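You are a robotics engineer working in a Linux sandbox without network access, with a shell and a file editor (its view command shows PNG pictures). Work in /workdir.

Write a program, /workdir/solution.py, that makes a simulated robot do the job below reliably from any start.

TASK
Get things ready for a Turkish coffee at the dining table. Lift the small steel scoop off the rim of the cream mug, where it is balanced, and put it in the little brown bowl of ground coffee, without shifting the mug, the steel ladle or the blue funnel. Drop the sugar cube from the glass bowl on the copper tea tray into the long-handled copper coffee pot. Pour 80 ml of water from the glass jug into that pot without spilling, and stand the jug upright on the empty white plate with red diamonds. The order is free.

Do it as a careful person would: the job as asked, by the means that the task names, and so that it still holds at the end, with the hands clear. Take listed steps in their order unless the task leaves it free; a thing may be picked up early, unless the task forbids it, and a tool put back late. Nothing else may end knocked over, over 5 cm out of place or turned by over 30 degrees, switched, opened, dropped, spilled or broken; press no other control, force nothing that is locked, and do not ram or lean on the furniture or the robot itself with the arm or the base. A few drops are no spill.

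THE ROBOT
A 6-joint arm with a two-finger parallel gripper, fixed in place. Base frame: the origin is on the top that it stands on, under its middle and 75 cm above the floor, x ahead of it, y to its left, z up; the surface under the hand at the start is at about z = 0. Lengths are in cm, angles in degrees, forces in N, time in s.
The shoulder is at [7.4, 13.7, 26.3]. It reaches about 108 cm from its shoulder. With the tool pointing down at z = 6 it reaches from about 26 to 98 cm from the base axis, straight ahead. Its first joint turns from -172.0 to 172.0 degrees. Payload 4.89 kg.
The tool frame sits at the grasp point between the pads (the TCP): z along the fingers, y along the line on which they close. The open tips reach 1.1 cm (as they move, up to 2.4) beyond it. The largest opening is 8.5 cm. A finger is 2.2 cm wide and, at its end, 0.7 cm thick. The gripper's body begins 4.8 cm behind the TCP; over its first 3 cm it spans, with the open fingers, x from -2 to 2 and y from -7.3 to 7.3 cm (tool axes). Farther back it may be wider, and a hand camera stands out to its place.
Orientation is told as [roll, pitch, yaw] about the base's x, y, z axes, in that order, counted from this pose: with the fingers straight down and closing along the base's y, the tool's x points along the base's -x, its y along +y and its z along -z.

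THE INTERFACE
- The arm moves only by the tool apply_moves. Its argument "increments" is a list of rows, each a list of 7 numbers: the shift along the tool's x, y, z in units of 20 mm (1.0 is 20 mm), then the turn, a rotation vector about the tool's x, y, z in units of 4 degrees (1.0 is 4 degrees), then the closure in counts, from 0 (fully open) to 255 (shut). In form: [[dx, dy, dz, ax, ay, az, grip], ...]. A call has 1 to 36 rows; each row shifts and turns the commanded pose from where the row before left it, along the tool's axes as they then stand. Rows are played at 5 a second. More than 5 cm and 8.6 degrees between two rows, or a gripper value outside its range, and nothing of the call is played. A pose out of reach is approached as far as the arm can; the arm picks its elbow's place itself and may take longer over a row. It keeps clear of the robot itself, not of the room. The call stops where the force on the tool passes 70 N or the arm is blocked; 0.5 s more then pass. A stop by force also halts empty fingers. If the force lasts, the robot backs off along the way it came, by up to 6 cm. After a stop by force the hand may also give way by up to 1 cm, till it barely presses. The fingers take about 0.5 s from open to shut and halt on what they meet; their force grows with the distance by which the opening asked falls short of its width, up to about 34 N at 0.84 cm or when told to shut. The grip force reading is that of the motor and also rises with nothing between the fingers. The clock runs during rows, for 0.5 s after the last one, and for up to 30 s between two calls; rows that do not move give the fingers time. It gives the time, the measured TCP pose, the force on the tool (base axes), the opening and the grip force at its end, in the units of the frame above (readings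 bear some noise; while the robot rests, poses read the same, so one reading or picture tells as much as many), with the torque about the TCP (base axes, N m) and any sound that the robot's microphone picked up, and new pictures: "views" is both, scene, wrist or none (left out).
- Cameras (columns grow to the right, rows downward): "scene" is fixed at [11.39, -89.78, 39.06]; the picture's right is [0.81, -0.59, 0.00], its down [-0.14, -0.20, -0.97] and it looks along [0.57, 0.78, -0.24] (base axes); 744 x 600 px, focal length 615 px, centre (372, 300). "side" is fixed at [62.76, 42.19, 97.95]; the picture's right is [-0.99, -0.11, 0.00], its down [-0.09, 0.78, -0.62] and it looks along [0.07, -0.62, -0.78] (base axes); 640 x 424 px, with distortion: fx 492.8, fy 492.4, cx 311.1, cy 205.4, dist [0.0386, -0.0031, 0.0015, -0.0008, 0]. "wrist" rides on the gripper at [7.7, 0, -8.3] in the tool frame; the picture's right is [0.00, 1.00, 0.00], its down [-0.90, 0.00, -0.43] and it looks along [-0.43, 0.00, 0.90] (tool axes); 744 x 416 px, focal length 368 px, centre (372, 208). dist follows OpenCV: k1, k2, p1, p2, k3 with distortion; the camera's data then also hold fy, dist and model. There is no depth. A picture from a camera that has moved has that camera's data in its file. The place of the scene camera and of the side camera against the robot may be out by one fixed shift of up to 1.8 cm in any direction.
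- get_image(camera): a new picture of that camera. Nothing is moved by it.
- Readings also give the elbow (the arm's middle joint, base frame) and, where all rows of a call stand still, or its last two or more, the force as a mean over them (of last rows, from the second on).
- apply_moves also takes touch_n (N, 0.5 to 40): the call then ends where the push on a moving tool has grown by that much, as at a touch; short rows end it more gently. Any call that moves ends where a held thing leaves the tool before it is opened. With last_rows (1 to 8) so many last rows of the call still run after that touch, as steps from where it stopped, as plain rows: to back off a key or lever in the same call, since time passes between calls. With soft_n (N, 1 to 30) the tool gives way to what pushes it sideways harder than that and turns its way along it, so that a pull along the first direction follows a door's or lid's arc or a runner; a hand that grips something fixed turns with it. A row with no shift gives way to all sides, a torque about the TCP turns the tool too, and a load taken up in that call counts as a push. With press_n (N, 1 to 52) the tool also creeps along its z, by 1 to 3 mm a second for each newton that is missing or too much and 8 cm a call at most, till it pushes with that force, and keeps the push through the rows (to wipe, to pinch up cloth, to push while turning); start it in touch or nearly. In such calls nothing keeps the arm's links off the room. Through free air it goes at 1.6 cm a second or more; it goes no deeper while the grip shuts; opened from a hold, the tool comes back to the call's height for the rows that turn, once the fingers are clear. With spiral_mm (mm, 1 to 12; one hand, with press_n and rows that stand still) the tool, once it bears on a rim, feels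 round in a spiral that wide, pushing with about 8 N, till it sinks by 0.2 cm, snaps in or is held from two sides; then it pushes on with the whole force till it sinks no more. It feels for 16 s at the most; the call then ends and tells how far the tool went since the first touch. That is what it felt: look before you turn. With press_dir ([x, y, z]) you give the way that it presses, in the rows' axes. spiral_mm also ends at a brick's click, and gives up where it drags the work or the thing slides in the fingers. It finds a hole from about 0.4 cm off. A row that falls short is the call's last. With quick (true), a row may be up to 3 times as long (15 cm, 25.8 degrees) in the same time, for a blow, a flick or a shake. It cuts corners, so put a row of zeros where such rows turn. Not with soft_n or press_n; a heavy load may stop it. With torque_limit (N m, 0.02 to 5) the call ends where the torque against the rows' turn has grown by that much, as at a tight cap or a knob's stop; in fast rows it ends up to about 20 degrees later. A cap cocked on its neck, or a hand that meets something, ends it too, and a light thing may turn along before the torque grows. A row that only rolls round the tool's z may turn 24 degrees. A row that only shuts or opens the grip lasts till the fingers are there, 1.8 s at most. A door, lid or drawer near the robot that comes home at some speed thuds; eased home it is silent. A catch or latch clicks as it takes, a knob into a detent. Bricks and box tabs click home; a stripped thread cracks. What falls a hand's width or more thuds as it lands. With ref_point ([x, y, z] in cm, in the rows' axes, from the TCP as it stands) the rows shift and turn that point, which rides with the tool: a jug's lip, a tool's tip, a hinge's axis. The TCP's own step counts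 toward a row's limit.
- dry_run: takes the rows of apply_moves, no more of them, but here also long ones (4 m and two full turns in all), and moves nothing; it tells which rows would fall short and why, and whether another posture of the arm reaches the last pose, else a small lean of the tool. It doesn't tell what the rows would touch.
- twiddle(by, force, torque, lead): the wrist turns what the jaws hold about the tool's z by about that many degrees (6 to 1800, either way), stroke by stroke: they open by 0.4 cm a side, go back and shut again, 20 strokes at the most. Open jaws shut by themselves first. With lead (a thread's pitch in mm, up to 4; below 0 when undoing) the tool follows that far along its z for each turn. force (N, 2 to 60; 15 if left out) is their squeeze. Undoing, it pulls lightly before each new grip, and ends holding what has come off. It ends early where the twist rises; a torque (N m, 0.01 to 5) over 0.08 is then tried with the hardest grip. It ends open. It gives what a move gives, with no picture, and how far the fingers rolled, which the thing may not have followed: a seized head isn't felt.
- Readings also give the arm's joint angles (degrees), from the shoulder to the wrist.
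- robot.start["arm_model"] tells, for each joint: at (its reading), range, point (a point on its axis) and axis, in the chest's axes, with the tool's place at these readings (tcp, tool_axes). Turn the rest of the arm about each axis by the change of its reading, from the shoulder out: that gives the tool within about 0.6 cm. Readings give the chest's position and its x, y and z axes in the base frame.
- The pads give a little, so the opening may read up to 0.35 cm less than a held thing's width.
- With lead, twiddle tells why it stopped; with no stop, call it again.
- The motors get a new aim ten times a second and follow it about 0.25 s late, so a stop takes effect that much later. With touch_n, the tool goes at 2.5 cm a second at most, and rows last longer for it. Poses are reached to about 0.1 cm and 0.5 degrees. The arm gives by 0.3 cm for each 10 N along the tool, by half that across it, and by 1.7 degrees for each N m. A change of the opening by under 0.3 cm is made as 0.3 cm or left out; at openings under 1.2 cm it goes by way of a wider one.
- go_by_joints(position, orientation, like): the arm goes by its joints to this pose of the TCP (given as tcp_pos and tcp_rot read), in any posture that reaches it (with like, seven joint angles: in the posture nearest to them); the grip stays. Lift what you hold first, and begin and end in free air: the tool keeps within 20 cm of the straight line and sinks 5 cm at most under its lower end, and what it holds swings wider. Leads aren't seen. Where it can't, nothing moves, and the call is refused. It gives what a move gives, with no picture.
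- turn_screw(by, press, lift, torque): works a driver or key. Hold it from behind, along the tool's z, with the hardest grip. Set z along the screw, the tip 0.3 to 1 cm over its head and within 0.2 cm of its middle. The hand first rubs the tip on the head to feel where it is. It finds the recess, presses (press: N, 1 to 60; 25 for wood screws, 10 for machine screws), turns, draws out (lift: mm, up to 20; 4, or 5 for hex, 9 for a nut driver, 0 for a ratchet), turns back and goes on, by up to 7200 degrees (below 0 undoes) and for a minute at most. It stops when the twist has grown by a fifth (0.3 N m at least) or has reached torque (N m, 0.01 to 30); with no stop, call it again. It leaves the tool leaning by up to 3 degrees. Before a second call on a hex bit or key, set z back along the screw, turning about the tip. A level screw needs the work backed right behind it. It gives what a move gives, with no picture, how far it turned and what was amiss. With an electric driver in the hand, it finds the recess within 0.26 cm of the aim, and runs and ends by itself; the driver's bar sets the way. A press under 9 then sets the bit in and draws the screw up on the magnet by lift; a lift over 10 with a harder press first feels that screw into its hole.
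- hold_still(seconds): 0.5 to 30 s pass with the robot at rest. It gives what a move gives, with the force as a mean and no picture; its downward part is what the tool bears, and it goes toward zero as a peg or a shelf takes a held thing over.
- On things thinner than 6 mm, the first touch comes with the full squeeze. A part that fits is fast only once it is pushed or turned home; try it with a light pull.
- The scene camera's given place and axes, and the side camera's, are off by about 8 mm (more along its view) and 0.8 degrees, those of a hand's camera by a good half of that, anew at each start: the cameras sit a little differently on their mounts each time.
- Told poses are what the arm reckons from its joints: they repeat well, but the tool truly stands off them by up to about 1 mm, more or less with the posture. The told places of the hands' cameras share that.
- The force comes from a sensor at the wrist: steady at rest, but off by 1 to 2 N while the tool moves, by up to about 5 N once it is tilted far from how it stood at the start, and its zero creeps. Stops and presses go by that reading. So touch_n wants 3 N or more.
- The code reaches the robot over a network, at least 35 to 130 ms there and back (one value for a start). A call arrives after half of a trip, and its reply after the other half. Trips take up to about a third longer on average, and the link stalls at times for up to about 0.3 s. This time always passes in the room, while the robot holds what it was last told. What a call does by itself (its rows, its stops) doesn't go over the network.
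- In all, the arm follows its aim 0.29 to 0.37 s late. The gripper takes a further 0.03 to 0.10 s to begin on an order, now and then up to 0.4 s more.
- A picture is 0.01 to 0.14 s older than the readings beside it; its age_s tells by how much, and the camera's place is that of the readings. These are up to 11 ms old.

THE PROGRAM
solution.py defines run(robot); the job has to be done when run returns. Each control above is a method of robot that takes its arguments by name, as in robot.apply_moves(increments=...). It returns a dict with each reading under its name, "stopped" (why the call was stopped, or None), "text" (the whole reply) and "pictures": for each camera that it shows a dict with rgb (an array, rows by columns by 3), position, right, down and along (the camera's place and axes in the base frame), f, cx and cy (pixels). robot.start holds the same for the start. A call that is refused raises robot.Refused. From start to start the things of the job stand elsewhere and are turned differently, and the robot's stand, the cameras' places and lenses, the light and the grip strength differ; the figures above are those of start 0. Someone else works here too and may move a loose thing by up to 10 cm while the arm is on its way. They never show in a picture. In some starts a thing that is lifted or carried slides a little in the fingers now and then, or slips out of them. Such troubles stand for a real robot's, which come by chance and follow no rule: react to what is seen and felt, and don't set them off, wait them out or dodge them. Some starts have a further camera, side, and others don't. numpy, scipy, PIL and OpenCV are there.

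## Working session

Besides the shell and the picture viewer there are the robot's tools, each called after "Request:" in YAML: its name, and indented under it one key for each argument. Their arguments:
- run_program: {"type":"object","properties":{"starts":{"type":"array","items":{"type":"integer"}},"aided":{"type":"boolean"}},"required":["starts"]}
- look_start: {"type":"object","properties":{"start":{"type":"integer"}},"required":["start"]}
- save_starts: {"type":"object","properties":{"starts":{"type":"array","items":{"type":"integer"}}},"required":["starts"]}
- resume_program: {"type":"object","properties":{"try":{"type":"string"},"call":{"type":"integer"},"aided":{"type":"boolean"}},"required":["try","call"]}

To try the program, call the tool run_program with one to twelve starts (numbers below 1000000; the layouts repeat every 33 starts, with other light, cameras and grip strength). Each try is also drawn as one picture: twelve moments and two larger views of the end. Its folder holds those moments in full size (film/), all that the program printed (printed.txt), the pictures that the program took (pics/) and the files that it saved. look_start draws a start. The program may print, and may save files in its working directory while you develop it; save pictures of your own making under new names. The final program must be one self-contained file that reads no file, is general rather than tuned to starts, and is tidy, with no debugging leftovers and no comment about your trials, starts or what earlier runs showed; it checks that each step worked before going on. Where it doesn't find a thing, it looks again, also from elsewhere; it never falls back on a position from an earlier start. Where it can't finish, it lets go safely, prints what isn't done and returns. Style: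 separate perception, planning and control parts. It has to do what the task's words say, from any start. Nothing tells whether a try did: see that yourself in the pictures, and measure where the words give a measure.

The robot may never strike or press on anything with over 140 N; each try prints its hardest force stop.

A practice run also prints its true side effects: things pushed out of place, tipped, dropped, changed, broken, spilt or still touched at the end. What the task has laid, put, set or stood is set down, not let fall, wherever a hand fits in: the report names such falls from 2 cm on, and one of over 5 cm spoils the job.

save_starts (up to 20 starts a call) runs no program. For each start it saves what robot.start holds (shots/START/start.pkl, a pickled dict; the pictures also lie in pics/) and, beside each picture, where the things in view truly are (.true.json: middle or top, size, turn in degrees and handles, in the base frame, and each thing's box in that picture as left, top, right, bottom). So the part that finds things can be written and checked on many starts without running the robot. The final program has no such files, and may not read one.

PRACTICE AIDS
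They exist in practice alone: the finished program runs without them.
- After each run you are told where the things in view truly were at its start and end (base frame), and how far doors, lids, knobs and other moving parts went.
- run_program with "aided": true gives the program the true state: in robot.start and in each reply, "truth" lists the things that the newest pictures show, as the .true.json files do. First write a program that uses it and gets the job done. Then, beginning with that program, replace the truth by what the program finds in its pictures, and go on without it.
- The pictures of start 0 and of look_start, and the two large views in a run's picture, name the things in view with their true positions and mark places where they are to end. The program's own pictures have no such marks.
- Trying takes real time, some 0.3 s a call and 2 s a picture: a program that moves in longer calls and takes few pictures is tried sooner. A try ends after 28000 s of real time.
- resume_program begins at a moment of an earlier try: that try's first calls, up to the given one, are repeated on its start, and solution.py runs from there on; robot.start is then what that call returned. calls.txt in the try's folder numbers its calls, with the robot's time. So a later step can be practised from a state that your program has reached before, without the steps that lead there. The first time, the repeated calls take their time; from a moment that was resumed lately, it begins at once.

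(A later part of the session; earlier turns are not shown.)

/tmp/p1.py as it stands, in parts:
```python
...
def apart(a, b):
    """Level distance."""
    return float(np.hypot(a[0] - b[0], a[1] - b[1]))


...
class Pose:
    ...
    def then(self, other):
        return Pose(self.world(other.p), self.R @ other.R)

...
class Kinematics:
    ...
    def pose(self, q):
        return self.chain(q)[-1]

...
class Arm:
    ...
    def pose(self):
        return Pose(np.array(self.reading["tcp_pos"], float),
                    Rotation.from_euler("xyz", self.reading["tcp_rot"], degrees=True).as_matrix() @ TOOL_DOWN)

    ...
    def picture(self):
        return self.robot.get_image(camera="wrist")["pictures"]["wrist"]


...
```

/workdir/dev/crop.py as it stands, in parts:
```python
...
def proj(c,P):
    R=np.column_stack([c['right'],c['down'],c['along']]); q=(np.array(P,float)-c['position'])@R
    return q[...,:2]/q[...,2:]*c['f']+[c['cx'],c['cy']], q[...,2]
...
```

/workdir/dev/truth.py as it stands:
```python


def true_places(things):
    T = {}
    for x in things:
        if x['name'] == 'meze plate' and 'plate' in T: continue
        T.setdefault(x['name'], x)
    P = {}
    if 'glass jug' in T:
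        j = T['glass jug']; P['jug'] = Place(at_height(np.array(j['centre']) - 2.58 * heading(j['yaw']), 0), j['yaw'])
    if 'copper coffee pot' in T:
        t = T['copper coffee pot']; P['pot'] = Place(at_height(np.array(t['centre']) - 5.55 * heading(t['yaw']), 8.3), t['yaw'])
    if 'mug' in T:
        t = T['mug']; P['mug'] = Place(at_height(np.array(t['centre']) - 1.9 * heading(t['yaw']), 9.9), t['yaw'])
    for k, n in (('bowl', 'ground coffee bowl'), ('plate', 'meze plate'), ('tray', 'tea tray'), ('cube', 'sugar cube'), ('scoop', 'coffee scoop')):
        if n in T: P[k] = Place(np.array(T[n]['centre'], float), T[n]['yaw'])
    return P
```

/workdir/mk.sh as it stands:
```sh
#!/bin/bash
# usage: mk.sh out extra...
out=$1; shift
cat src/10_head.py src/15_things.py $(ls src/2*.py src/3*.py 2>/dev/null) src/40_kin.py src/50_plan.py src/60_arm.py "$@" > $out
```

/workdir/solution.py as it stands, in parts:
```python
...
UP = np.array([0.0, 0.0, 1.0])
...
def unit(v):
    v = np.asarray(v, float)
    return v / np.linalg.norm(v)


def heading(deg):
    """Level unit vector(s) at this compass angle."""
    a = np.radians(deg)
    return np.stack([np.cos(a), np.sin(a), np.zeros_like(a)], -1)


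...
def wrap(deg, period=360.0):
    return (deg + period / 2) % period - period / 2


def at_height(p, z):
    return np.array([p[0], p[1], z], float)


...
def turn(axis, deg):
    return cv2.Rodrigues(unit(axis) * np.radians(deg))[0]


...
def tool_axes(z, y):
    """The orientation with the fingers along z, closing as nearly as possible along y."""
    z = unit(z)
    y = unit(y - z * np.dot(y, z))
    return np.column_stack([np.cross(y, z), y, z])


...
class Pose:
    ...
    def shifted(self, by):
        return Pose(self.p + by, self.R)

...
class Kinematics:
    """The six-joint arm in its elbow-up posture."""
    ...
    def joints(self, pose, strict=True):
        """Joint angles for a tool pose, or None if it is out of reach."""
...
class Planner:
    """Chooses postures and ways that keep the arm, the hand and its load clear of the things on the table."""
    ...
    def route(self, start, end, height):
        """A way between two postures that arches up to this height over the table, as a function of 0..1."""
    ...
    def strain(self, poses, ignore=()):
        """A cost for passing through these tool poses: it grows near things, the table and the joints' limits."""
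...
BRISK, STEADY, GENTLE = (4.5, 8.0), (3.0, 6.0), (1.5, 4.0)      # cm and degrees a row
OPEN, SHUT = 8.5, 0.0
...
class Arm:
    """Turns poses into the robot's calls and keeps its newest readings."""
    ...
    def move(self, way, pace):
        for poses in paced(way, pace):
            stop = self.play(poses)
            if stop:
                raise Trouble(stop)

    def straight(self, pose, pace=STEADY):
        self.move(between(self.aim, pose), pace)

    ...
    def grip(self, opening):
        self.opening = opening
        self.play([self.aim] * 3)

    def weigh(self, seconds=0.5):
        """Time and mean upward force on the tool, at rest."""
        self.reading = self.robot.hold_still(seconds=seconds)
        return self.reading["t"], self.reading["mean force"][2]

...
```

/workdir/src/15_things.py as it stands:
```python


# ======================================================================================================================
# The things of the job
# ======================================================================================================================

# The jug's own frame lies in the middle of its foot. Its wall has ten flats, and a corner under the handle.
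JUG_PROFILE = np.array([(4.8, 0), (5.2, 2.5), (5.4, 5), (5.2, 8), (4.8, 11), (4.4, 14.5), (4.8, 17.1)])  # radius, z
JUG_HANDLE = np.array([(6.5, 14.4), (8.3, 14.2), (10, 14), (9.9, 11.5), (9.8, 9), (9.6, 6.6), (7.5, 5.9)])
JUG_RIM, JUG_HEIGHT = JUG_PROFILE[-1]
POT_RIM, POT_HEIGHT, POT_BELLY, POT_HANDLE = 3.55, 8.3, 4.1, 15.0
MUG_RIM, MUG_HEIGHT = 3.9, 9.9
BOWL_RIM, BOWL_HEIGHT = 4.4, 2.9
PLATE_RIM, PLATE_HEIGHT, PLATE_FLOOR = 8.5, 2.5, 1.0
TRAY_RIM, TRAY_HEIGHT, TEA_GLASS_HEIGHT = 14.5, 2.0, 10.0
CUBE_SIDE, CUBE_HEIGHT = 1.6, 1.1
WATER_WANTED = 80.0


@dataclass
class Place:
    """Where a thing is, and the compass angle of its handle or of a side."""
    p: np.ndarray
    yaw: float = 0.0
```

```bash
cd /workdir && cat > dev/film.py <<'EOF'
import cv2,numpy as np,glob,json,sys
sys.path.insert(0,'dev'); from crop import proj
fs=sorted(glob.glob(sys.argv[1]+'/pics/*_scene.png'))[1:]
c=json.load(open(fs[0][:-3]+'json')); (u,v),d=proj(c,[50,-48,42]); u,v=int(u),int(v)
I=np.array([cv2.imread(f)[v-20:v+300,u-50:u+210] for f in fs]).astype(np.float32)
M=np.median(I,0); out=[]
for f,i in zip(fs,I):
    g=(i*M.sum()/i.sum()); D=np.clip(np.abs(cv2.GaussianBlur(g-M,(0,0),0.7)).max(2)*7,0,255).astype(np.uint8)
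    D=cv2.resize(D,None,fx=0.75,fy=0.75,interpolation=cv2.INTER_AREA); cv2.putText(D,f[-13:-10],(4,230),0,0.5,255,1); D[:,-1]=90; out.append(D)
while len(out)%8: out.append(out[0]*0)
cv2.imwrite('v/a.png',np.vstack([np.hstack(out[i:i+8]) for i in range(0,len(out),8)]))
EOF
python3 dev/film.py runs/013_start0; cat runs/013_start0/calls.txt | tr '\n' ';'
```

```text
1 4.8 s apply_moves;2 4.8 s get_image;3 7.6 s apply_moves;4 7.6 s get_image;5 10.7 s apply_moves;6 10.7 s get_image;7 15.5 s apply_moves;8 17.2 s apply_moves;9 18.3 s hold_still;10 24.0 s apply_moves;11 25.5 s apply_moves;12 25.6 s get_image;13 28.3 s apply_moves;14 29.4 s hold_still;15 29.4 s get_image;16 34.6 s apply_moves;17 39.7 s apply_moves;18 44.0 s apply_moves;19 44.9 s apply_moves;20 48.5 s hold_still;21 50.0 s apply_moves;22 50.0 s get_image;23 50.1 s get_image;24 50.2 s get_image;25 50.3 s get_image;26 50.4 s get_image;27 50.4 s get_image;28 50.5 s get_image;29 50.5 s get_image;30 50.6 s get_image;31 50.7 s get_image;32 50.8 s get_image;33 50.8 s get_image;34 52.0 s apply_moves;35 52.0 s get_image;36 52.1 s get_image;37 52.2 s get_image;38 52.2 s get_image;39 55.8 s hold_still;40 60.9 s apply_moves;41 61.0 s get_image;42 61.0 s get_image;43 61.1 s get_image;44 61.2 s get_image;45 61.2 s get_image;46 61.3 s get_image;47 61.4 s get_image;48 61.5 s get_image;49 62.6 s apply_moves;50 62.6 s get_image;51 62.7 s get_image;52 66.3 s hold_still;53 70.8 s apply_moves;54 70.8 s get_image;55 70.9 s get_image;56 71.0 s get_image;57 71.1 s get_image;58 71.1 s get_image;59 71.2 s get_image;60 71.3 s get_image;61 71.3 s get_image;62 71.4 s get_image;63 71.5 s get_image;
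```

View /workdir/v/a.png

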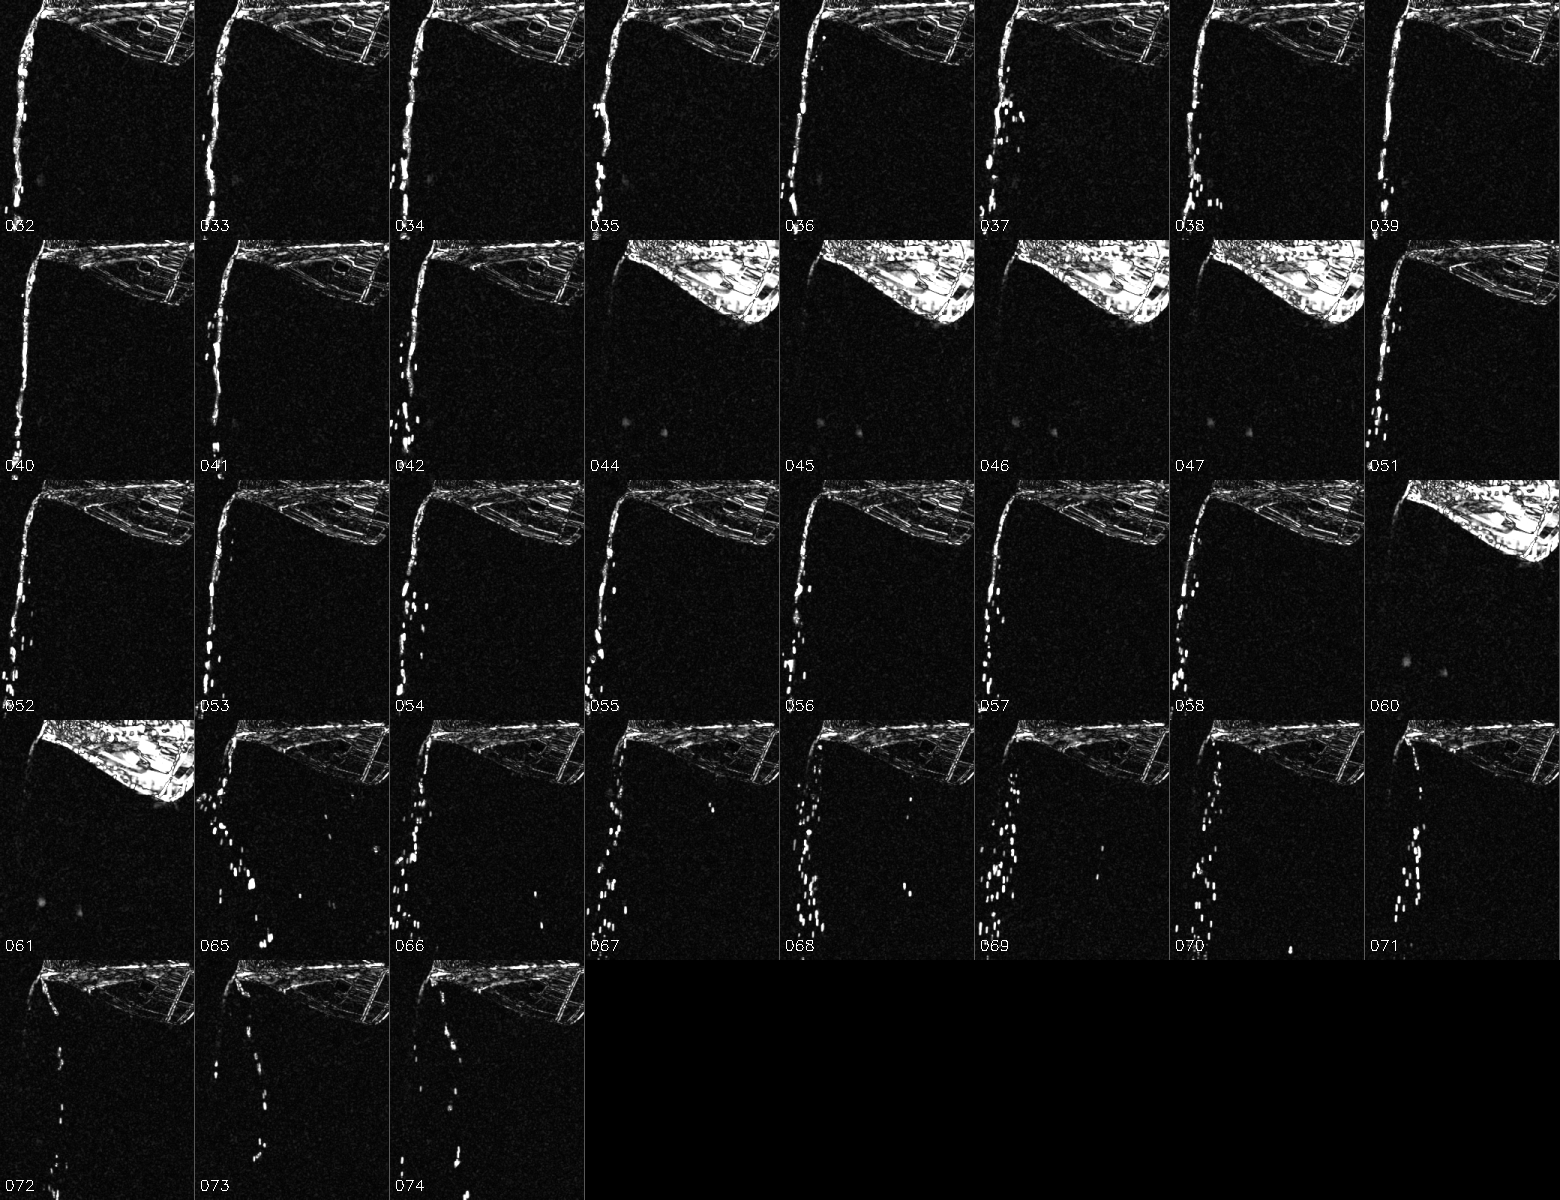

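```bash
cd /workdir && cat > dev/empty.py <<'EOF'


def empty_pot(a, pl, pot, yaw):
    kin = a.kin; inward = unit(at_height(kin.base - pot, 0)); best = None
    for da in (50, -50):
        for sg in (1, -1):
            d = heading(yaw + da); G = Pose(at_height(pot + 3.0 * d, 7.6), tool_axes(-UP, sg * d))
            for r in (60, 50, 70):
                for az in range(0, 360, 20):
                    H = Pose(at_height(kin.base, 42) - r * inward + 12 * np.cross(UP, inward), turn(UP, az) @ G.R); ax = np.cross(turn(UP, az) @ d, UP)
                    c = pl.strain([Pose(H.p, turn(ax, t) @ H.R) for t in range(0, 131, 10)]) + pl.strain([G, G.shifted(10 * UP)], ['pot']) + abs(wrap(az)) / 50
                    if best is None or c < best[0]: best = c, G, H, ax
    c, G, H, ax = best
    a.grip(2.6); a.move(pl.route(a.posture, kin.joints(G.shifted(10 * UP)), 26), BRISK); a.straight(G, GENTLE); a.grip(SHUT); a.straight(G.shifted(12 * UP), GENTLE)
    a.move(pl.route(a.posture, kin.joints(H), 20), STEADY)
    a.move(lambda t: Pose(H.p, turn(ax, 130 * t) @ H.R), GENTLE); a.weigh(15); print('emptied', c, H.p, a.width)
EOF
cat > dev/e11.py <<'EOF'
def run(robot):
    kin = Kinematics(robot.start); a = Arm(robot, kin)
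    P = true_places(robot.start['truth']); P.pop('plate', 0); pl = Planner(kin, P)
    empty_pot(a, pl, P['pot'].p, P['pot'].yaw)
EOF
./mk.sh solution.py dev/truth.py dev/empty.py dev/e11.py; cat > dev/vol.py <<'EOF'
import numpy as np
prof=np.array([(4.5,0.6),(4.9,2.5),(5.05,5),(4.9,8),(4.5,11),(4.05,14.5),(4.55,17.1)])
z=np.arange(0.6,17.1,0.02); r=np.interp(z,prof[:,1],prof[:,0])
def V(th,head=0):
    t=np.radians(th); x=((z-17.1)*np.cos(t)-head)/np.sin(t)+4.55   # water where x' > x
    c=np.clip(x/r,-1,1); return np.sum(r*r*(np.arccos(c)-c*np.sqrt(1-c*c)))*0.02
if __name__=='__main__':
    for th in range(52,88,3): print(th,round(V(th)),round(V(th-.5)-V(th+.5),1),round((V(th,.1)-V(th))*10))
EOF
python3 dev/vol.py
```

```text
52 760 15.3 108
55 711 17.8 118
58 653 20.7 128
61 587 23.7 137
64 513 25.0 141
67 438 24.9 140
70 364 24.1 135
73 294 22.9 128
76 227 21.4 119
79 166 19.4 108
82 111 17.2 93
85 63 14.4 77
```

Request:
resume_program:
  try: "012_start1"
  call: 131
  aided: true

```text
start 1: the program ran to its end; ended at 270 s after 10 calls; force stops 0; side effects: cezve tipped; spilled 9 ml or g; cezve was pushed out of place; cezve is still touched; something was spilt; picture: runs/014_start1/film.png
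truly, at the start (base frame, cm): ladle middle [111.0, -27.0, 4.8], turned 90.0 degrees; funnel middle [122.0, -26.0, 6.7], turned 90.0 degrees; mug middle [101.0, -27.8, 5.2], turned -90.0 degrees; coffee scoop middle [101.0, -24.3, 9.9], turned 90.0 degrees; ground coffee bowl middle [77.5, -26.6, 1.5], turned -158.0 degrees; sugar cube middle [46.1, -39.4, 1.5], turned 4.0 degrees; copper coffee pot middle [71.5, -43.0, 5.3], turned 180.0 degrees; glass jug middle [78.8, -10.0, 8.5], turned 17.0 degrees; meze plate middle [39.9, 2.8, 1.3], turned -110.0 degrees
truly, at the end (base frame, cm): ladle middle [111.0, -27.0, 4.8], turned 90.0 degrees; funnel middle [122.0, -26.0, 6.7], turned 90.0 degrees; mug middle [101.0, -27.8, 5.2], turned -90.0 degrees; coffee scoop middle [101.0, -24.3, 9.9], turned 90.0 degrees; ground coffee bowl middle [77.5, -26.6, 1.5], turned -158.0 degrees; sugar cube middle [46.9, -39.6, 1.5], turned 7.0 degrees; copper coffee pot middle [37.6, -37.8, 38.9], turned -143.0 degrees; glass jug middle [41.4, 5.0, 9.5], turned 54.0 degrees; meze plate middle [39.9, 2.8, 1.3], turned -111.0 degrees; coffee mill crank middle [23.5, -31.0, 19.3], turned to -0.0 degrees (shut 0.0, open 360.0); tea glass middle [41.0, -26.0, 5.6], turned 0.0 degrees; tea glass middle [53.0, -26.0, 5.6], turned 0.0 degrees; sugar bowl middle [47.0, -38.5, 2.0], turned 0.0 degrees; tea spoon middle [38.5, -36.1, 0.6], turned 90.0 degrees; tea saucer middle [41.0, -26.0, 1.5], turned 0.0 degrees; tea tray middle [47.0, -32.0, 1.0], turned 0.0 degrees
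truly, parts that move: coffee mill crank turns from 0 (shut) to 360 (open) degrees: -0 at the start, -0 to -0 on the way, -0 at the end
emptied 0.0 [ 42.5705876  -36.15692789  42.        ] 1.73
```

```bash
cd /workdir && sed -i 's/H = Pose(at_height(kin.base, 42) - r \* inward + 12 \* np.cross(UP, inward), /H = Pose(np.array([r - 15, 40 if pot[1] < -30 else -60, 42.0]), /' dev/empty.py && ./mk.sh solution.py dev/truth.py dev/empty.py dev/e11.py
```

```text
(no output)
```

Request:
resume_program:
  try: "012_start1"
  call: 131
  aided: true

```text
start 1: the program ran to its end; ended at 274 s after 10 calls; force stops 0; side effects: cezve tipped; spilled 94 ml or g; cezve was pushed out of place; cezve is still touched; something was spilt; picture: runs/015_start1/film.png
truly, at the start (base frame, cm): ladle middle [111.0, -27.0, 4.8], turned 90.0 degrees; funnel middle [122.0, -26.0, 6.7], turned 90.0 degrees; mug middle [101.0, -27.8, 5.2], turned -90.0 degrees; coffee scoop middle [101.0, -24.3, 9.9], turned 90.0 degrees; ground coffee bowl middle [77.5, -26.6, 1.5], turned -158.0 degrees; sugar cube middle [46.1, -39.4, 1.5], turned 4.0 degrees; copper coffee pot middle [71.5, -43.0, 5.3], turned 180.0 degrees; glass jug middle [78.8, -10.0, 8.5], turned 17.0 degrees; meze plate middle [39.9, 2.8, 1.3], turned -110.0 degrees
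truly, at the end (base frame, cm): ladle middle [111.0, -27.0, 4.8], turned 90.0 degrees; funnel middle [122.0, -26.0, 6.7], turned 90.0 degrees; mug middle [101.0, -27.8, 5.2], turned -90.0 degrees; coffee scoop middle [101.0, -24.3, 9.9], turned 90.0 degrees; ground coffee bowl middle [77.5, -26.6, 1.5], turned -158.0 degrees; sugar cube middle [46.1, -39.4, 1.5], turned 4.0 degrees; copper coffee pot middle [30.8, 42.5, 41.7], turned 126.0 degrees; glass jug middle [41.4, 5.0, 9.5], turned 54.0 degrees; meze plate middle [39.9, 2.8, 1.3], turned -111.0 degrees
emptied 0.0 [35. 40. 42.] 1.6
```

Request:
resume_program:
  try: "012_start9"
  call: 131
  aided: true

```text
start 9: the program ran to its end; ended at 279 s after 10 calls; force stops 0; side effects: cezve tipped; spilled 98 ml or g; cezve was pushed out of place; cezve is still touched; something was spilt; picture: runs/016_start9/film.png
truly, at the start (base frame, cm): ladle middle [111.0, -27.0, 4.8], turned 90.0 degrees; funnel middle [122.0, -26.0, 6.7], turned 90.0 degrees; mug middle [101.0, -27.8, 5.2], turned -90.0 degrees; coffee scoop middle [101.0, -24.3, 9.9], turned 90.0 degrees; ground coffee bowl middle [85.8, -15.5, 1.5], turned 25.0 degrees; sugar cube middle [46.1, -39.4, 1.5], turned 4.0 degrees; copper coffee pot middle [71.5, -43.0, 5.3], turned 180.0 degrees; glass jug middle [69.8, -23.0, 8.5], turned -79.0 degrees; meze plate middle [64.7, 5.6, 1.3], turned 176.0 degrees; coffee mill crank middle [23.5, -31.0, 19.3], turned to -0.0 degrees (shut 0.0, open 360.0); sugar bowl middle [47.0, -38.5, 2.0], turned 0.0 degrees; tea glass middle [41.0, -26.0, 5.6], turned 0.0 degrees; tea spoon middle [38.5, -36.1, 0.6], turned 90.0 degrees; tea glass middle [53.0, -26.0, 5.6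], turned 0.0 degrees; tea tray middle [47.0, -32.0, 1.0], turned 0.0 degrees; tea saucer middle [41.0, -26.0, 1.5], turned 0.0 degrees
truly, at the end (base frame, cm): ladle middle [111.0, -27.0, 4.8], turned 90.0 degrees; funnel middle [122.0, -26.0, 6.7], turned 90.0 degrees; mug middle [101.0, -27.8, 5.2], turned -90.0 degrees; coffee scoop middle [101.0, -24.3, 9.9], turned 90.0 degrees; ground coffee bowl middle [85.8, -15.5, 1.5], turned 25.0 degrees; sugar cube middle [46.1, -39.4, 1.5], turned 4.0 degrees; copper coffee pot middle [31.1, 42.7, 41.8], turned 122.0 degrees; glass jug middle [66.0, 3.6, 9.5], turned -54.0 degrees; meze plate middle [64.7, 5.6, 1.3], turned 176.0 degrees
truly, parts that move: coffee mill crank turns from 0 (shut) to 360 (open) degrees: -0 at the start, -0 to -0 on the way, -0 at the end
emptied 0.0 [35. 40. 42.] 1.44
```

```bash
cd /workdir && for d in runs/009* runs/01*; do echo $d $(stat -c '%w' $d | cut -c12-19) $(stat -c '%y' $d/film.png | cut -c12-19) $(stat -c '%y' $d/solution.py | cut -c12-19); done; ls -l --time-style=full-iso runs/012_start1/pics/*.png | awk '{print $7,$9}' | cut -c1-8,19- | tr '\n' ' '; ls -l --time-style=full-iso runs/010_start5/pics/*.png | awk '{print $7,$9}' | cut -c1-8,40- | tr '\n' ' '
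```

```text
runs/009_start0 00:18:05 00:00:00 00:18:05
runs/010_start0 00:50:27 00:00:00 00:50:27
runs/010_start5 00:50:27 00:00:00 00:50:27
runs/011_start0 01:16:55 00:00:00 01:16:55
runs/012_start0 01:25:23 00:00:00 01:25:23
runs/012_start1 01:25:23 00:00:00 01:25:23
runs/012_start23 01:25:22 00:00:00 01:25:22
runs/012_start9 01:25:23 00:00:00 01:25:23
runs/013_start0 02:00:32 00:00:00 02:00:32
runs/014_start1 02:20:08 00:00:00 02:20:08
runs/015_start1 03:04:01 00:00:00 03:04:01
runs/016_start9 03:12:25 00:00:00 03:12:25
00:00:00 runs/012_start1/pics/000_scene.png 00:00:00 runs/012_start1/pics/000_side.png 00:00:00 runs/012_start1/pics/000_wrist.png 00:00:00 runs/012_start1/pics/002_wrist.png 00:00:00 runs/012_start1/pics/005_wrist.png 00:00:00 runs/012_start1/pics/007_wrist.png 00:00:00 runs/012_start1/pics/017_wrist.png 00:00:00 runs/012_start1/pics/021_wrist.png 00:00:00 runs/012_start1/pics/025_wrist.png 00:00:00 runs/012_start1/pics/093_wrist.png 00:00:00 runs/012_start1/pics/108_wrist.png 00:00:00 runs/012_start1/pics/122_wrist.png 00:00:00 runs/012_start1/pics/137_wrist.png 00:00:00 runs/012_start1/pics/141_wrist.png 00:00:00 runs/012_start1/pics/155_wrist.png 00:00:00 runs/012_start1/pics/158_wrist.png 00:00:00 runs/012_start1/pics/160_wrist.png 00:00:00/000_scene.png 00:00:00/000_side.png 00:00:00/000_wrist.png 00:00:00/008_wrist.png 00:00:00/012_wrist.png 00:00:00/015_wrist.png 00:00:00/019_wrist.png 00:00:00/080_scene.png 00:00:00/081_side.png 00:00:00/096_scene.png 00:00:00/097_side.png 00:00:00/105_scene.png 00:00:00/106_side.png 00:00:00/111_wrist.png 00:00:00/114_wrist.png 00:00:00/118_wrist.png 00:00:00/144_wrist.png 00:00:00/147_wrist.png 00:00:00/151_wrist.png 00:00:00/153_wrist.png 00:00:00/162_wrist.png 00:00:00/164_wrist.png 00:00:00/170_wrist.png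 00:00:00/175_wrist.png 00:00:00/178_wrist.png 00:00:00/183_wrist.png 00:00:00/187_wrist.png 00:00:00/190_wrist.png 00:00:00/192_wrist.png 00:00:00/194_wrist.png 00:00:00/197_wrist.png 00:00:00/200_wrist.png 00:00:00/208_wrist.png 00:00:00/210_wrist.png 00:00:00/213_wrist.png 
```

```bash
cd /workdir && cat > /tmp/t.py <<'EOF'
import cv2,numpy as np,glob,json,sys
sys.path.insert(0,'dev'); from crop import proj
def two(f):
    im=cv2.imread(f)[173-85:173+85,372-85:372+85].astype(np.float32)
    L=np.log(cv2.GaussianBlur(im,(0,0),0.6)+8); c=np.clip(128+(L[...,0]-L[...,2])*500,0,255)
    r=lambda x: cv2.resize(x.astype(np.uint8),None,fx=1.55,fy=1.55,interpolation=cv2.INTER_CUBIC)
    return np.vstack([r(im),cv2.cvtColor(r(c),cv2.COLOR_GRAY2BGR)])
A=[two(f'runs/009_start0/pics/{n}_wrist.png') for n in ('002','005','007','172','174','176')]
B=[two(sorted(glob.glob(f'runs/008_start{s}/pics/*_wrist.png'))[6]) for s in (1,5,9,23,27,29)]
cv2.imwrite('v/a.png',np.vstack([np.hstack(A),np.hstack(B)]))
EOF
python3 /tmp/t.py
```

```text
(no output)
```

View /workdir/v/a.png

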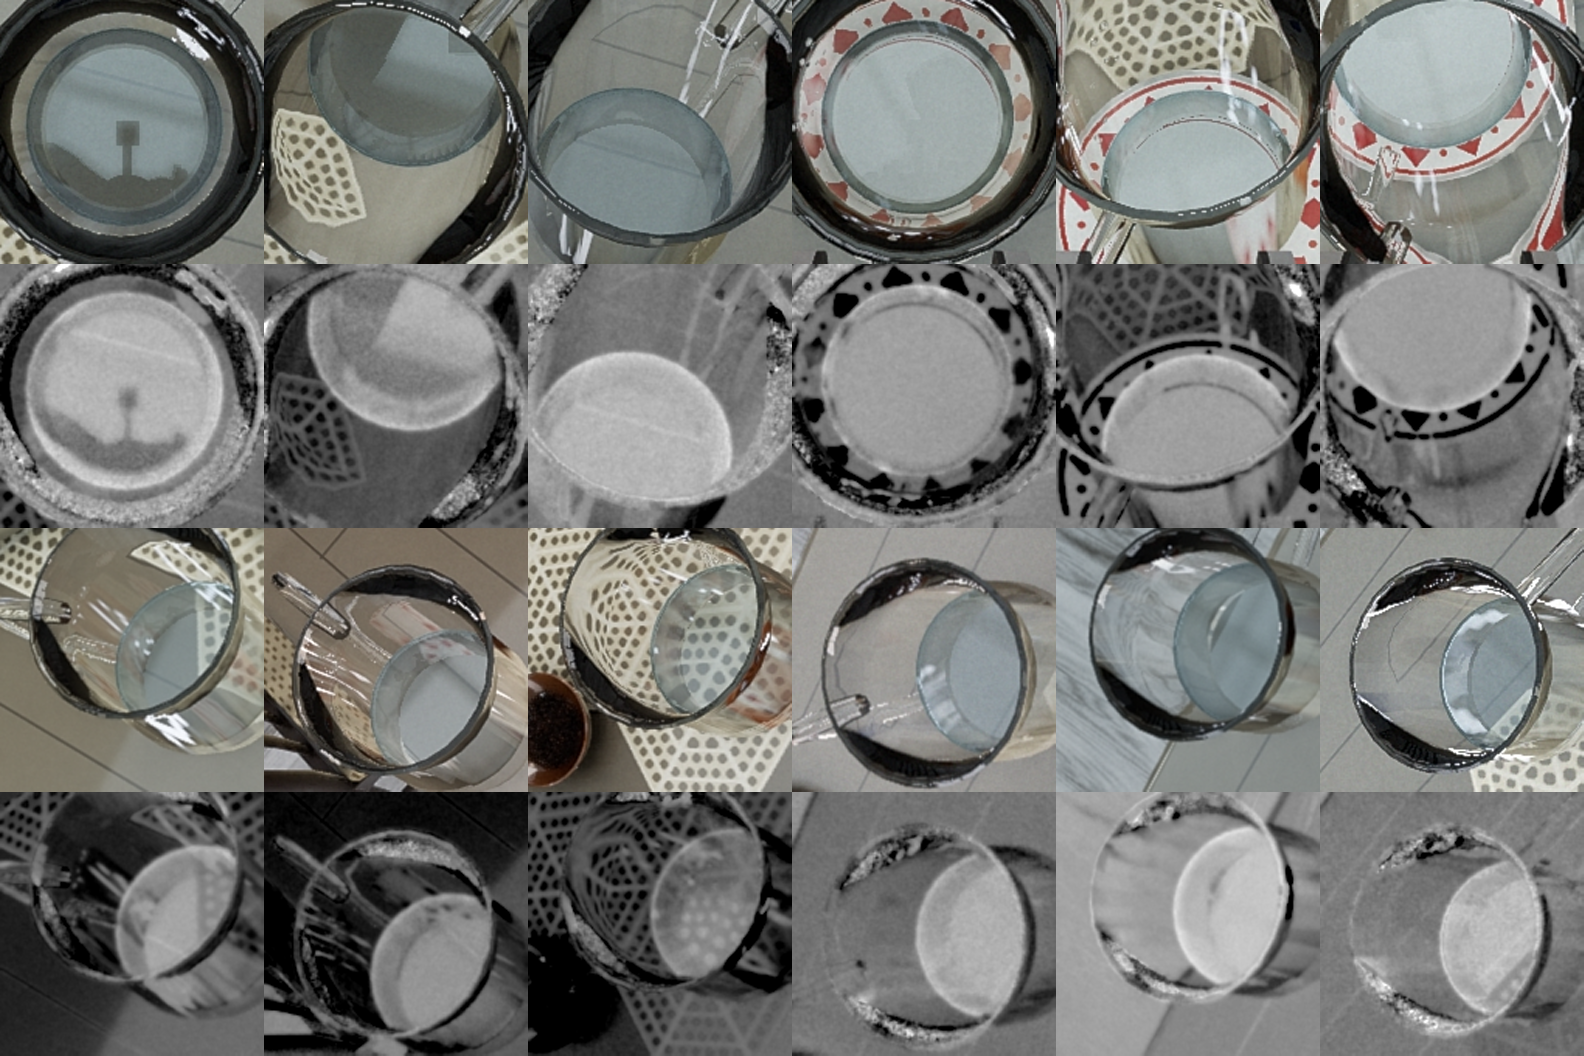

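```bash
cd /workdir && cat > src/20_view.py <<'EOF'


# ======================================================================================================================
# Perception
# ======================================================================================================================

def ramp(value, low, high):
    """0 at low, 1 at high, and flat beyond."""
    return np.clip((value - low) / (high - low), 0, 1)


def blurred(image, sigma):
    return cv2.GaussianBlur(image, (0, 0), sigma)


def grid(centre, reach, step):
    """A square of level points about a centre: rows along y, columns along x."""
    ticks = np.arange(-round(reach / step), round(reach / step) + 1) * step
    return np.stack(np.meshgrid(centre[0] + ticks, centre[1] + ticks), -1)


def lifted(points, z):
    return np.concatenate([points[..., :2], np.full(points.shape[:-1] + (1,), z)], -1)


class View:
    """A picture of the hand's camera, its colours and the camera's pose."""

    def __init__(self, picture, mount):
        axes = np.column_stack([picture[key] for key in ("right", "down", "along")])
        self.told = Pose(np.array(picture["position"], float), Rotation.from_matrix(axes).as_matrix())
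        self.pose = self.told.then(mount)
        self.focal, self.centre = picture["f"], np.array([picture["cx"], picture["cy"]]) - 0.5
        self.logs = np.log(blurred(np.asarray(picture["rgb"], np.float32), 0.6) + 8)
        rows, columns = np.indices(self.logs.shape[:2])
        down, aside = (rows - self.centre[1]) / self.focal, np.abs(columns - self.centre[0]) / self.focal
        self.clear = ((down < 0.16) | (aside < 0.33) | (aside > 0.66) & (down < 0.4)).astype(np.float32)  # of fingers

        light = self.logs.mean(2)
        pale = np.ptp(self.logs, axis=2) < 0.35
        white = np.median(self.logs[pale & (light >= np.percentile(light[pale], 80))], axis=0)
        red, green, blue = np.moveaxis(self.logs - white, 2, 0)
        self.light, self.warmth = (red + green + blue) / 3, red - blue
        self.redness, self.yellowness = red - green, green - blue

    def pixels(self, points):
        local = self.pose.local(points)
        return local[..., :2] / np.maximum(local[..., 2:], 1e-3) * self.focal + self.centre

    def hit(self, pixels, z):
        """Where the rays of these pixels meet the level z."""
        rays = lifted((pixels - self.centre) / self.focal, 1.0) @ self.pose.R.T
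        return self.pose.p + rays * (z - self.pose.p[2]) / rays[..., 2:]

    def sample(self, image, points):
        """The image's values at a two-dimensional array of points; 0 outside of the picture."""
        at = np.clip(self.pixels(points), -9, 9999).astype(np.float32)
        return cv2.remap(np.asarray(image, np.float32), at, None, cv2.INTER_LINEAR)

    def sees(self, points):
        return self.sample(self.clear, points) > 0.99


def table_matches(views, step=0.15, half=20, search=12):
    """Pairs of pixels (view, pixel, other view, pixel) that show the same patch of the table."""
    points = lifted(grid(np.mean([view.hit(view.centre, 0) for view in views], axis=0), 60, step), 0.0)
    maps = []
    for view in views:
        top = view.sample(view.light, points)
        seen = cv2.erode(view.sees(points).astype(np.uint8), np.ones((2 * (half + search),) * 2), borderValue=0)
        maps.append((blurred(top, 1.0) - blurred(top, 6.0), seen))
    matches = []
    for i, (first, seen) in enumerate(maps):
        for j, (second, also_seen) in enumerate(maps[:i]):
            for row, column in np.argwhere((seen & also_seen)[::32, ::32]) * 32:
                patch, window = (cv2.getRectSubPix(image, (2 * size + 1,) * 2, (float(column), float(row)))
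                                 for image, size in ((first, half), (second, half + search)))
                if patch.std() < 0.04:
                    continue
                likeness = cv2.matchTemplate(window, patch, cv2.TM_CCOEFF_NORMED)
                if likeness[1:-1, 1:-1].max() >= max(0.8, likeness.max()):
                    shift = np.r_[(summit(likeness) - search) * step, 0]
                    matches.append([i, *views[i].pixels(points[row, column]),
                                    j, *views[j].pixels(points[row, column] + shift)])
    return np.array(matches).reshape(-1, 6)


def summit(scores):
    """Column and row of the highest score, between the samples."""
    row, column = np.unravel_index(np.argmax(scores), scores.shape)
    return np.array([crest(scores[row], column), crest(scores[:, column], row)])


def crest(values, index):
    if not 0 < index < len(values) - 1:
        return float(index)
    before, at, after = values[index - 1:index + 2]
    return index + 0.5 * (before - after) / min(before - 2 * at + after, -1e-12)


def calibrate_mount(views):
    """The small error of the camera's told pose, found by making the views agree on the table's pattern."""
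    def remount(x):
        mount = Pose(x[:3], Rotation.from_rotvec(x[3:], degrees=True).as_matrix())
        for view in views:
            view.pose = view.told.then(mount)
        return mount

    def misfit(x):
        remount(x)
        spots = np.zeros((2, len(matches), 3))
        for side, half in enumerate((matches[:, :3], matches[:, 3:])):
            for k, view in enumerate(views):
                spots[side, half[:, 0] == k] = view.hit(half[half[:, 0] == k, 1:], 0.05)
        return np.r_[(spots[0] - spots[1])[:, :2].ravel() / 0.04, x / 0.6]

    error = np.zeros(6)
    for _ in range(2):
        matches = table_matches(views)
        error = least_squares(misfit, error, loss="cauchy").x
    return remount(error)
EOF
cat > dev/load.py <<'EOF'


import glob, json, pickle, sys, time, os
NOMOUNT = Pose(np.zeros(3), np.eye(3))
def load(f):
    c = json.load(open(f[:-3] + 'json')); c['rgb'] = cv2.imread(f)[..., ::-1]; return c
def wrists(run): return sorted(glob.glob(f'runs/{run}/pics/*_wrist.png'))
def layout(n):
    n %= 33
    things = sum([json.load(open(f))['things'] for f in sorted(glob.glob(f'shots/{n}/pics/*.true.json'))], [])
    things = [t for t in things if not (t['name'] == 'meze plate' and any(w['name'] == 'walnut' and apart(w['centre'], t['centre']) < 8 for w in things))]
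    return true_places(things)
def show(m): return np.r_[m.p, Rotation.from_matrix(m.R).as_rotvec(degrees=True)].round(2)
EOF
cat > /tmp/x.py <<'EOF'
for s in (1, 5, 9, 23, 27, 29):
    fs = wrists(f'008_start{s}')
    for sel in ([1, 2, 3], [1, 2, 3, 9], [1,2,3,9,10,11,12], list(range(1, 14))):
        t0 = time.time(); V = [View(load(fs[i]), NOMOUNT) for i in sel]; m = calibrate_mount(V)
        print(s, len(sel), len(table_matches(V)), show(m), round(time.time() - t0, 1))
    pickle.dump((m.p, m.R), open(f'dev/mount_008_start{s}.pkl', 'wb'))
EOF
./mk.sh /tmp/y.py dev/truth.py dev/load.py /tmp/x.py && python3 /tmp/y.py
```

```text
1 3 10 [-0.32 -0.11  0.21 -0.95 -0.65  0.27] 2.5
1 4 36 [ 0.11  0.71  0.98 -0.8  -0.71  0.36] 2.8
1 7 113 [ 0.11  0.6   0.95 -0.86 -0.68  0.4 ] 5.6
1 13 190 [ 0.17  0.56  0.97 -0.87 -0.68  0.46] 11.2
5 3 26 [-0.24  0.4  -0.11  0.04  0.2   0.3 ] 2.6
5 4 71 [-0.07 -0.06 -0.51  0.06  0.19  0.58] 4.3
5 7 141 [-0.17  0.07 -0.52  0.15  0.17  0.47] 5.6
5 13 292 [-0.16  0.11 -0.51  0.17  0.16  0.45] 12.0
9 3 29 [-0.21 -0.14  0.26 -0.49  0.3   0.05] 2.5
9 4 47 [-0.34  0.27  0.64 -0.53  0.31 -0.19] 3.6
9 7 136 [-0.35  0.32  0.67 -0.52  0.31 -0.2 ] 5.7
9 13 258 [-0.24  0.24  0.67 -0.56  0.3  -0.11] 9.2
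23 3 18 [-0.03 -0.12  1.41  0.28 -0.22  0.04] 1.4
23 4 13 [-0.12 -0.69  1.36 -0.08 -0.2   0.04] 1.8
23 7 51 [-0.21 -0.43  1.23  0.26 -0.11  0.1 ] 5.4
23 13 173 [-0.22 -0.45  1.23  0.24 -0.1   0.09] 10.8
27 3 19 [-0.08  0.58 -0.12  0.02  0.14  0.24] 2.3
27 4 21 [-0.25  0.3   0.95 -0.19 -0.07 -0.57] 2.8
27 7 85 [-0.1   0.61 -0.14 -0.01  0.07  0.14] 4.3
27 13 150 [-0.1   0.67 -0.14  0.05  0.06  0.13] 11.7
29 3 26 [ 0.21  0.04  0.05 -0.37 -0.14 -0.1 ] 2.1
29 4 36 [ 0.01 -0.46 -0.31 -0.51 -0.12 -0.15] 2.8
29 7 88 [ 0.03 -0.46 -0.36 -0.48 -0.11 -0.13] 4.7
29 13 249 [-0.11 -0.45 -0.4  -0.46  0.05 -0.03] 11.8
```

```bash
cd /workdir && python3 - <<'EOF'
s=open('src/20_view.py').read()
s=s.replace("def table_matches(views, step=0.15, half=20, search=12):","def table_matches(views, step=0.15, half=18, search=20):")
s=s.replace("np.ones((2 * (half + search),) * 2), borderValue=0)","np.ones((2 * half + 8,) * 2), borderValue=0)")
s=s.replace("[::32, ::32]) * 32","[::24, ::24]) * 24")
s=s.replace("max(0.8, likeness.max())","max(0.75, likeness.max())")
open('src/20_view.py','w').write(s)
EOF
./mk.sh /tmp/y.py dev/truth.py dev/load.py /tmp/x.py && python3 /tmp/y.py
cat > /tmp/x2.py <<'EOF'
Z = {'plate': [(0, 4.8, 1), (6, 7.6, 2)], 'tray': [(12, 14, 1.2), (15.2, 16.5, 0)], 'pot': [(0, 2.0, 8.3), (2.6, 3.2, 8.3), (3.4, 3.6, 8.3), (3.6, 4.1, 2.5)],
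     'bowl': [(0, 2.3, 1.8), (3.4, 4.2, 2.7), (5.2, 6.2, 0)], 'mug': [(0, 2.8, 9.9), (3.45, 3.85, 9.9), (4.6, 5.6, 9.9)], 'jug': [(0, 3.5, 6.3), (4.5, 4.8, 17.1), (5.8, 7, 6.3)], 'cube': [(0, .6, 2), (1.5, 2.5, 1)]}
IDX = {'plate': [4], 'tray': [11], 'pot': [9, 10], 'bowl': [11], 'mug': [7, 8], 'jug': [5, 6], 'cube': [12, 13]}; IDX['tray'] = [12]
out = {}
for s in (1, 5, 9, 23, 27, 29):
    fs = wrists(f'008_start{s}'); m = Pose(*pickle.load(open(f'dev/mount_008_start{s}.pkl', 'rb'))); P = layout(s); V = [View(load(f), m) for f in fs]
    for n in Z:
        if n not in P: continue
        for i in [1, 2, 3] + IDX[n]:
            for k, (a, b, z) in enumerate(Z[n]):
                pts = at_height(P[n].p, z) + np.linspace(a, b, 6)[:, None, None] * heading(np.arange(0, 360, 5.0))
                ok = V[i].sees(pts)
                if ok.mean() > 0.9: out.setdefault((n, k), []).append([np.median(V[i].sample(c, pts)[ok]) for c in (V[i].light, V[i].redness, V[i].yellowness)])
for k, v in out.items():
    v = np.array(v); print(k, len(v), *[np.percentile(v[:, j], [0, 50, 100]).round(2) for j in range(3)])
EOF
./mk.sh /tmp/y.py dev/truth.py dev/load.py /tmp/x2.py && python3 /tmp/y.py
```

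```text
1 3 45 [-0.53 -0.04  0.17 -0.92 -0.65  0.08] 3.0
1 4 135 [ 0.14  0.68  0.97 -0.83 -0.71  0.39] 3.5
1 7 407 [ 0.11  0.61  0.95 -0.85 -0.68  0.4 ] 6.0
1 13 675 [ 0.17  0.57  0.98 -0.87 -0.68  0.46] 11.4
5 3 76 [-0.39  0.77  0.19  0.04  0.22  0.08] 2.2
5 4 172 [-0.1  -0.09 -0.54  0.06  0.21  0.58] 3.2
5 7 478 [-0.16  0.08 -0.51  0.15  0.17  0.47] 6.1
5 13 973 [-0.16  0.11 -0.51  0.16  0.16  0.45] 14.0
9 3 71 [-0.17  0.11  0.49 -0.47  0.31  0.03] 2.2
9 4 151 [-0.43  0.35  0.65 -0.49  0.31 -0.26] 2.5
9 7 412 [-0.35  0.32  0.67 -0.51  0.31 -0.2 ] 6.3
9 13 1033 [-0.24  0.25  0.67 -0.55  0.29 -0.11] 12.4
23 3 51 [ 0.11  0.33  2.07  0.18 -0.16  0.05] 2.8
23 4 80 [-0.21 -0.44  1.23  0.25 -0.12  0.07] 2.6
23 7 205 [-0.24 -0.41  1.23  0.28 -0.09  0.1 ] 3.7
23 13 711 [-0.27 -0.42  1.22  0.28 -0.06  0.08] 8.4
27 3 61 [0. 0. 0. 0. 0. 0.] 2.9
27 4 85 [-0.09  0.67 -0.16  0.05  0.08  0.17] 3.7
27 7 278 [-0.09  0.62 -0.14 -0.    0.06  0.14] 7.0
27 13 609 [-0.11  0.69 -0.13  0.06  0.08  0.14] 14.2
29 3 60 [ 0.32  0.1   0.25 -0.44 -0.13 -0.06] 2.1
29 4 104 [-0.03 -0.47 -0.29 -0.5  -0.09 -0.16] 3.3
29 7 338 [ 0.05 -0.45 -0.37 -0.47 -0.13 -0.12] 6.0
29 13 932 [-0.07 -0.44 -0.41 -0.46  0.01 -0.03] 12.6
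('plate', 0) 16 [0.07 0.18 0.26] [-0.03 -0.01  0.01] [-0.04 -0.01  0.02]
('plate', 1) 12 [0.04 0.15 0.21] [0.04 0.06 0.08] [-0.04 -0.01  0.01]
('pot', 0) 18 [-1.07 -0.7  -0.01] [-0.06 -0.03  0.  ] [-0.07 -0.04  0.01]
('pot', 1) 18 [-1.74 -0.86 -0.61] [-0.02  0.01  0.13] [-0.04 -0.01  0.04]
('pot', 2) 18 [-0.76 -0.56 -0.45] [0.12 0.21 0.25] [0.08 0.14 0.19]
('pot', 3) 19 [-1.37 -0.92 -0.7 ] [0.05 0.15 0.2 ] [0.   0.07 0.2 ]
('bowl', 0) 14 [-2.42 -2.27 -2.2 ] [0.22 0.29 0.34] [0.02 0.07 0.11]
('bowl', 1) 14 [-1.67 -1.46 -1.26] [0.38 0.5  0.58] [0.2 0.4 0.6]
('bowl', 2) 13 [-0.69 -0.33 -0.02] [-0.02  0.    0.04] [-0.01  0.02  0.09]
('mug', 0) 17 [-1.01 -0.65 -0.47] [-0.02  0.01  0.05] [-0.02  0.04  0.18]
('mug', 1) 15 [-0.26 -0.21 -0.11] [0.   0.02 0.03] [0.04 0.06 0.09]
('mug', 2) 13 [-0.33 -0.09 -0.  ] [-0.03 -0.01 -0.  ] [-0.04 -0.02  0.  ]
('jug', 0) 20 [-0.53 -0.28 -0.12] [-0.1  -0.07  0.02] [-0.07 -0.03  0.09]
('jug', 1) 18 [-1.3  -0.88 -0.59] [-0.05 -0.03  0.02] [-0.04 -0.01  0.08]
('jug', 2) 19 [-1.36 -0.3  -0.07] [-0.03 -0.01  0.08] [-0.04  0.01  0.11]
('cube', 0) 23 [0.05 0.12 0.19] [-0.02 -0.01 -0.  ] [-0.05 -0.02  0.  ]
('cube', 1) 23 [-0.63 -0.48 -0.33] [0.17 0.27 0.35] [0.05 0.13 0.24]
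('tray', 0) 2 [-0.74 -0.72 -0.69] [0.48 0.49 0.5 ] [0.44 0.45 0.46]
('tray', 1) 2 [-0.22 -0.21 -0.21] [0.01 0.01 0.01] [0.03 0.03 0.03]
```

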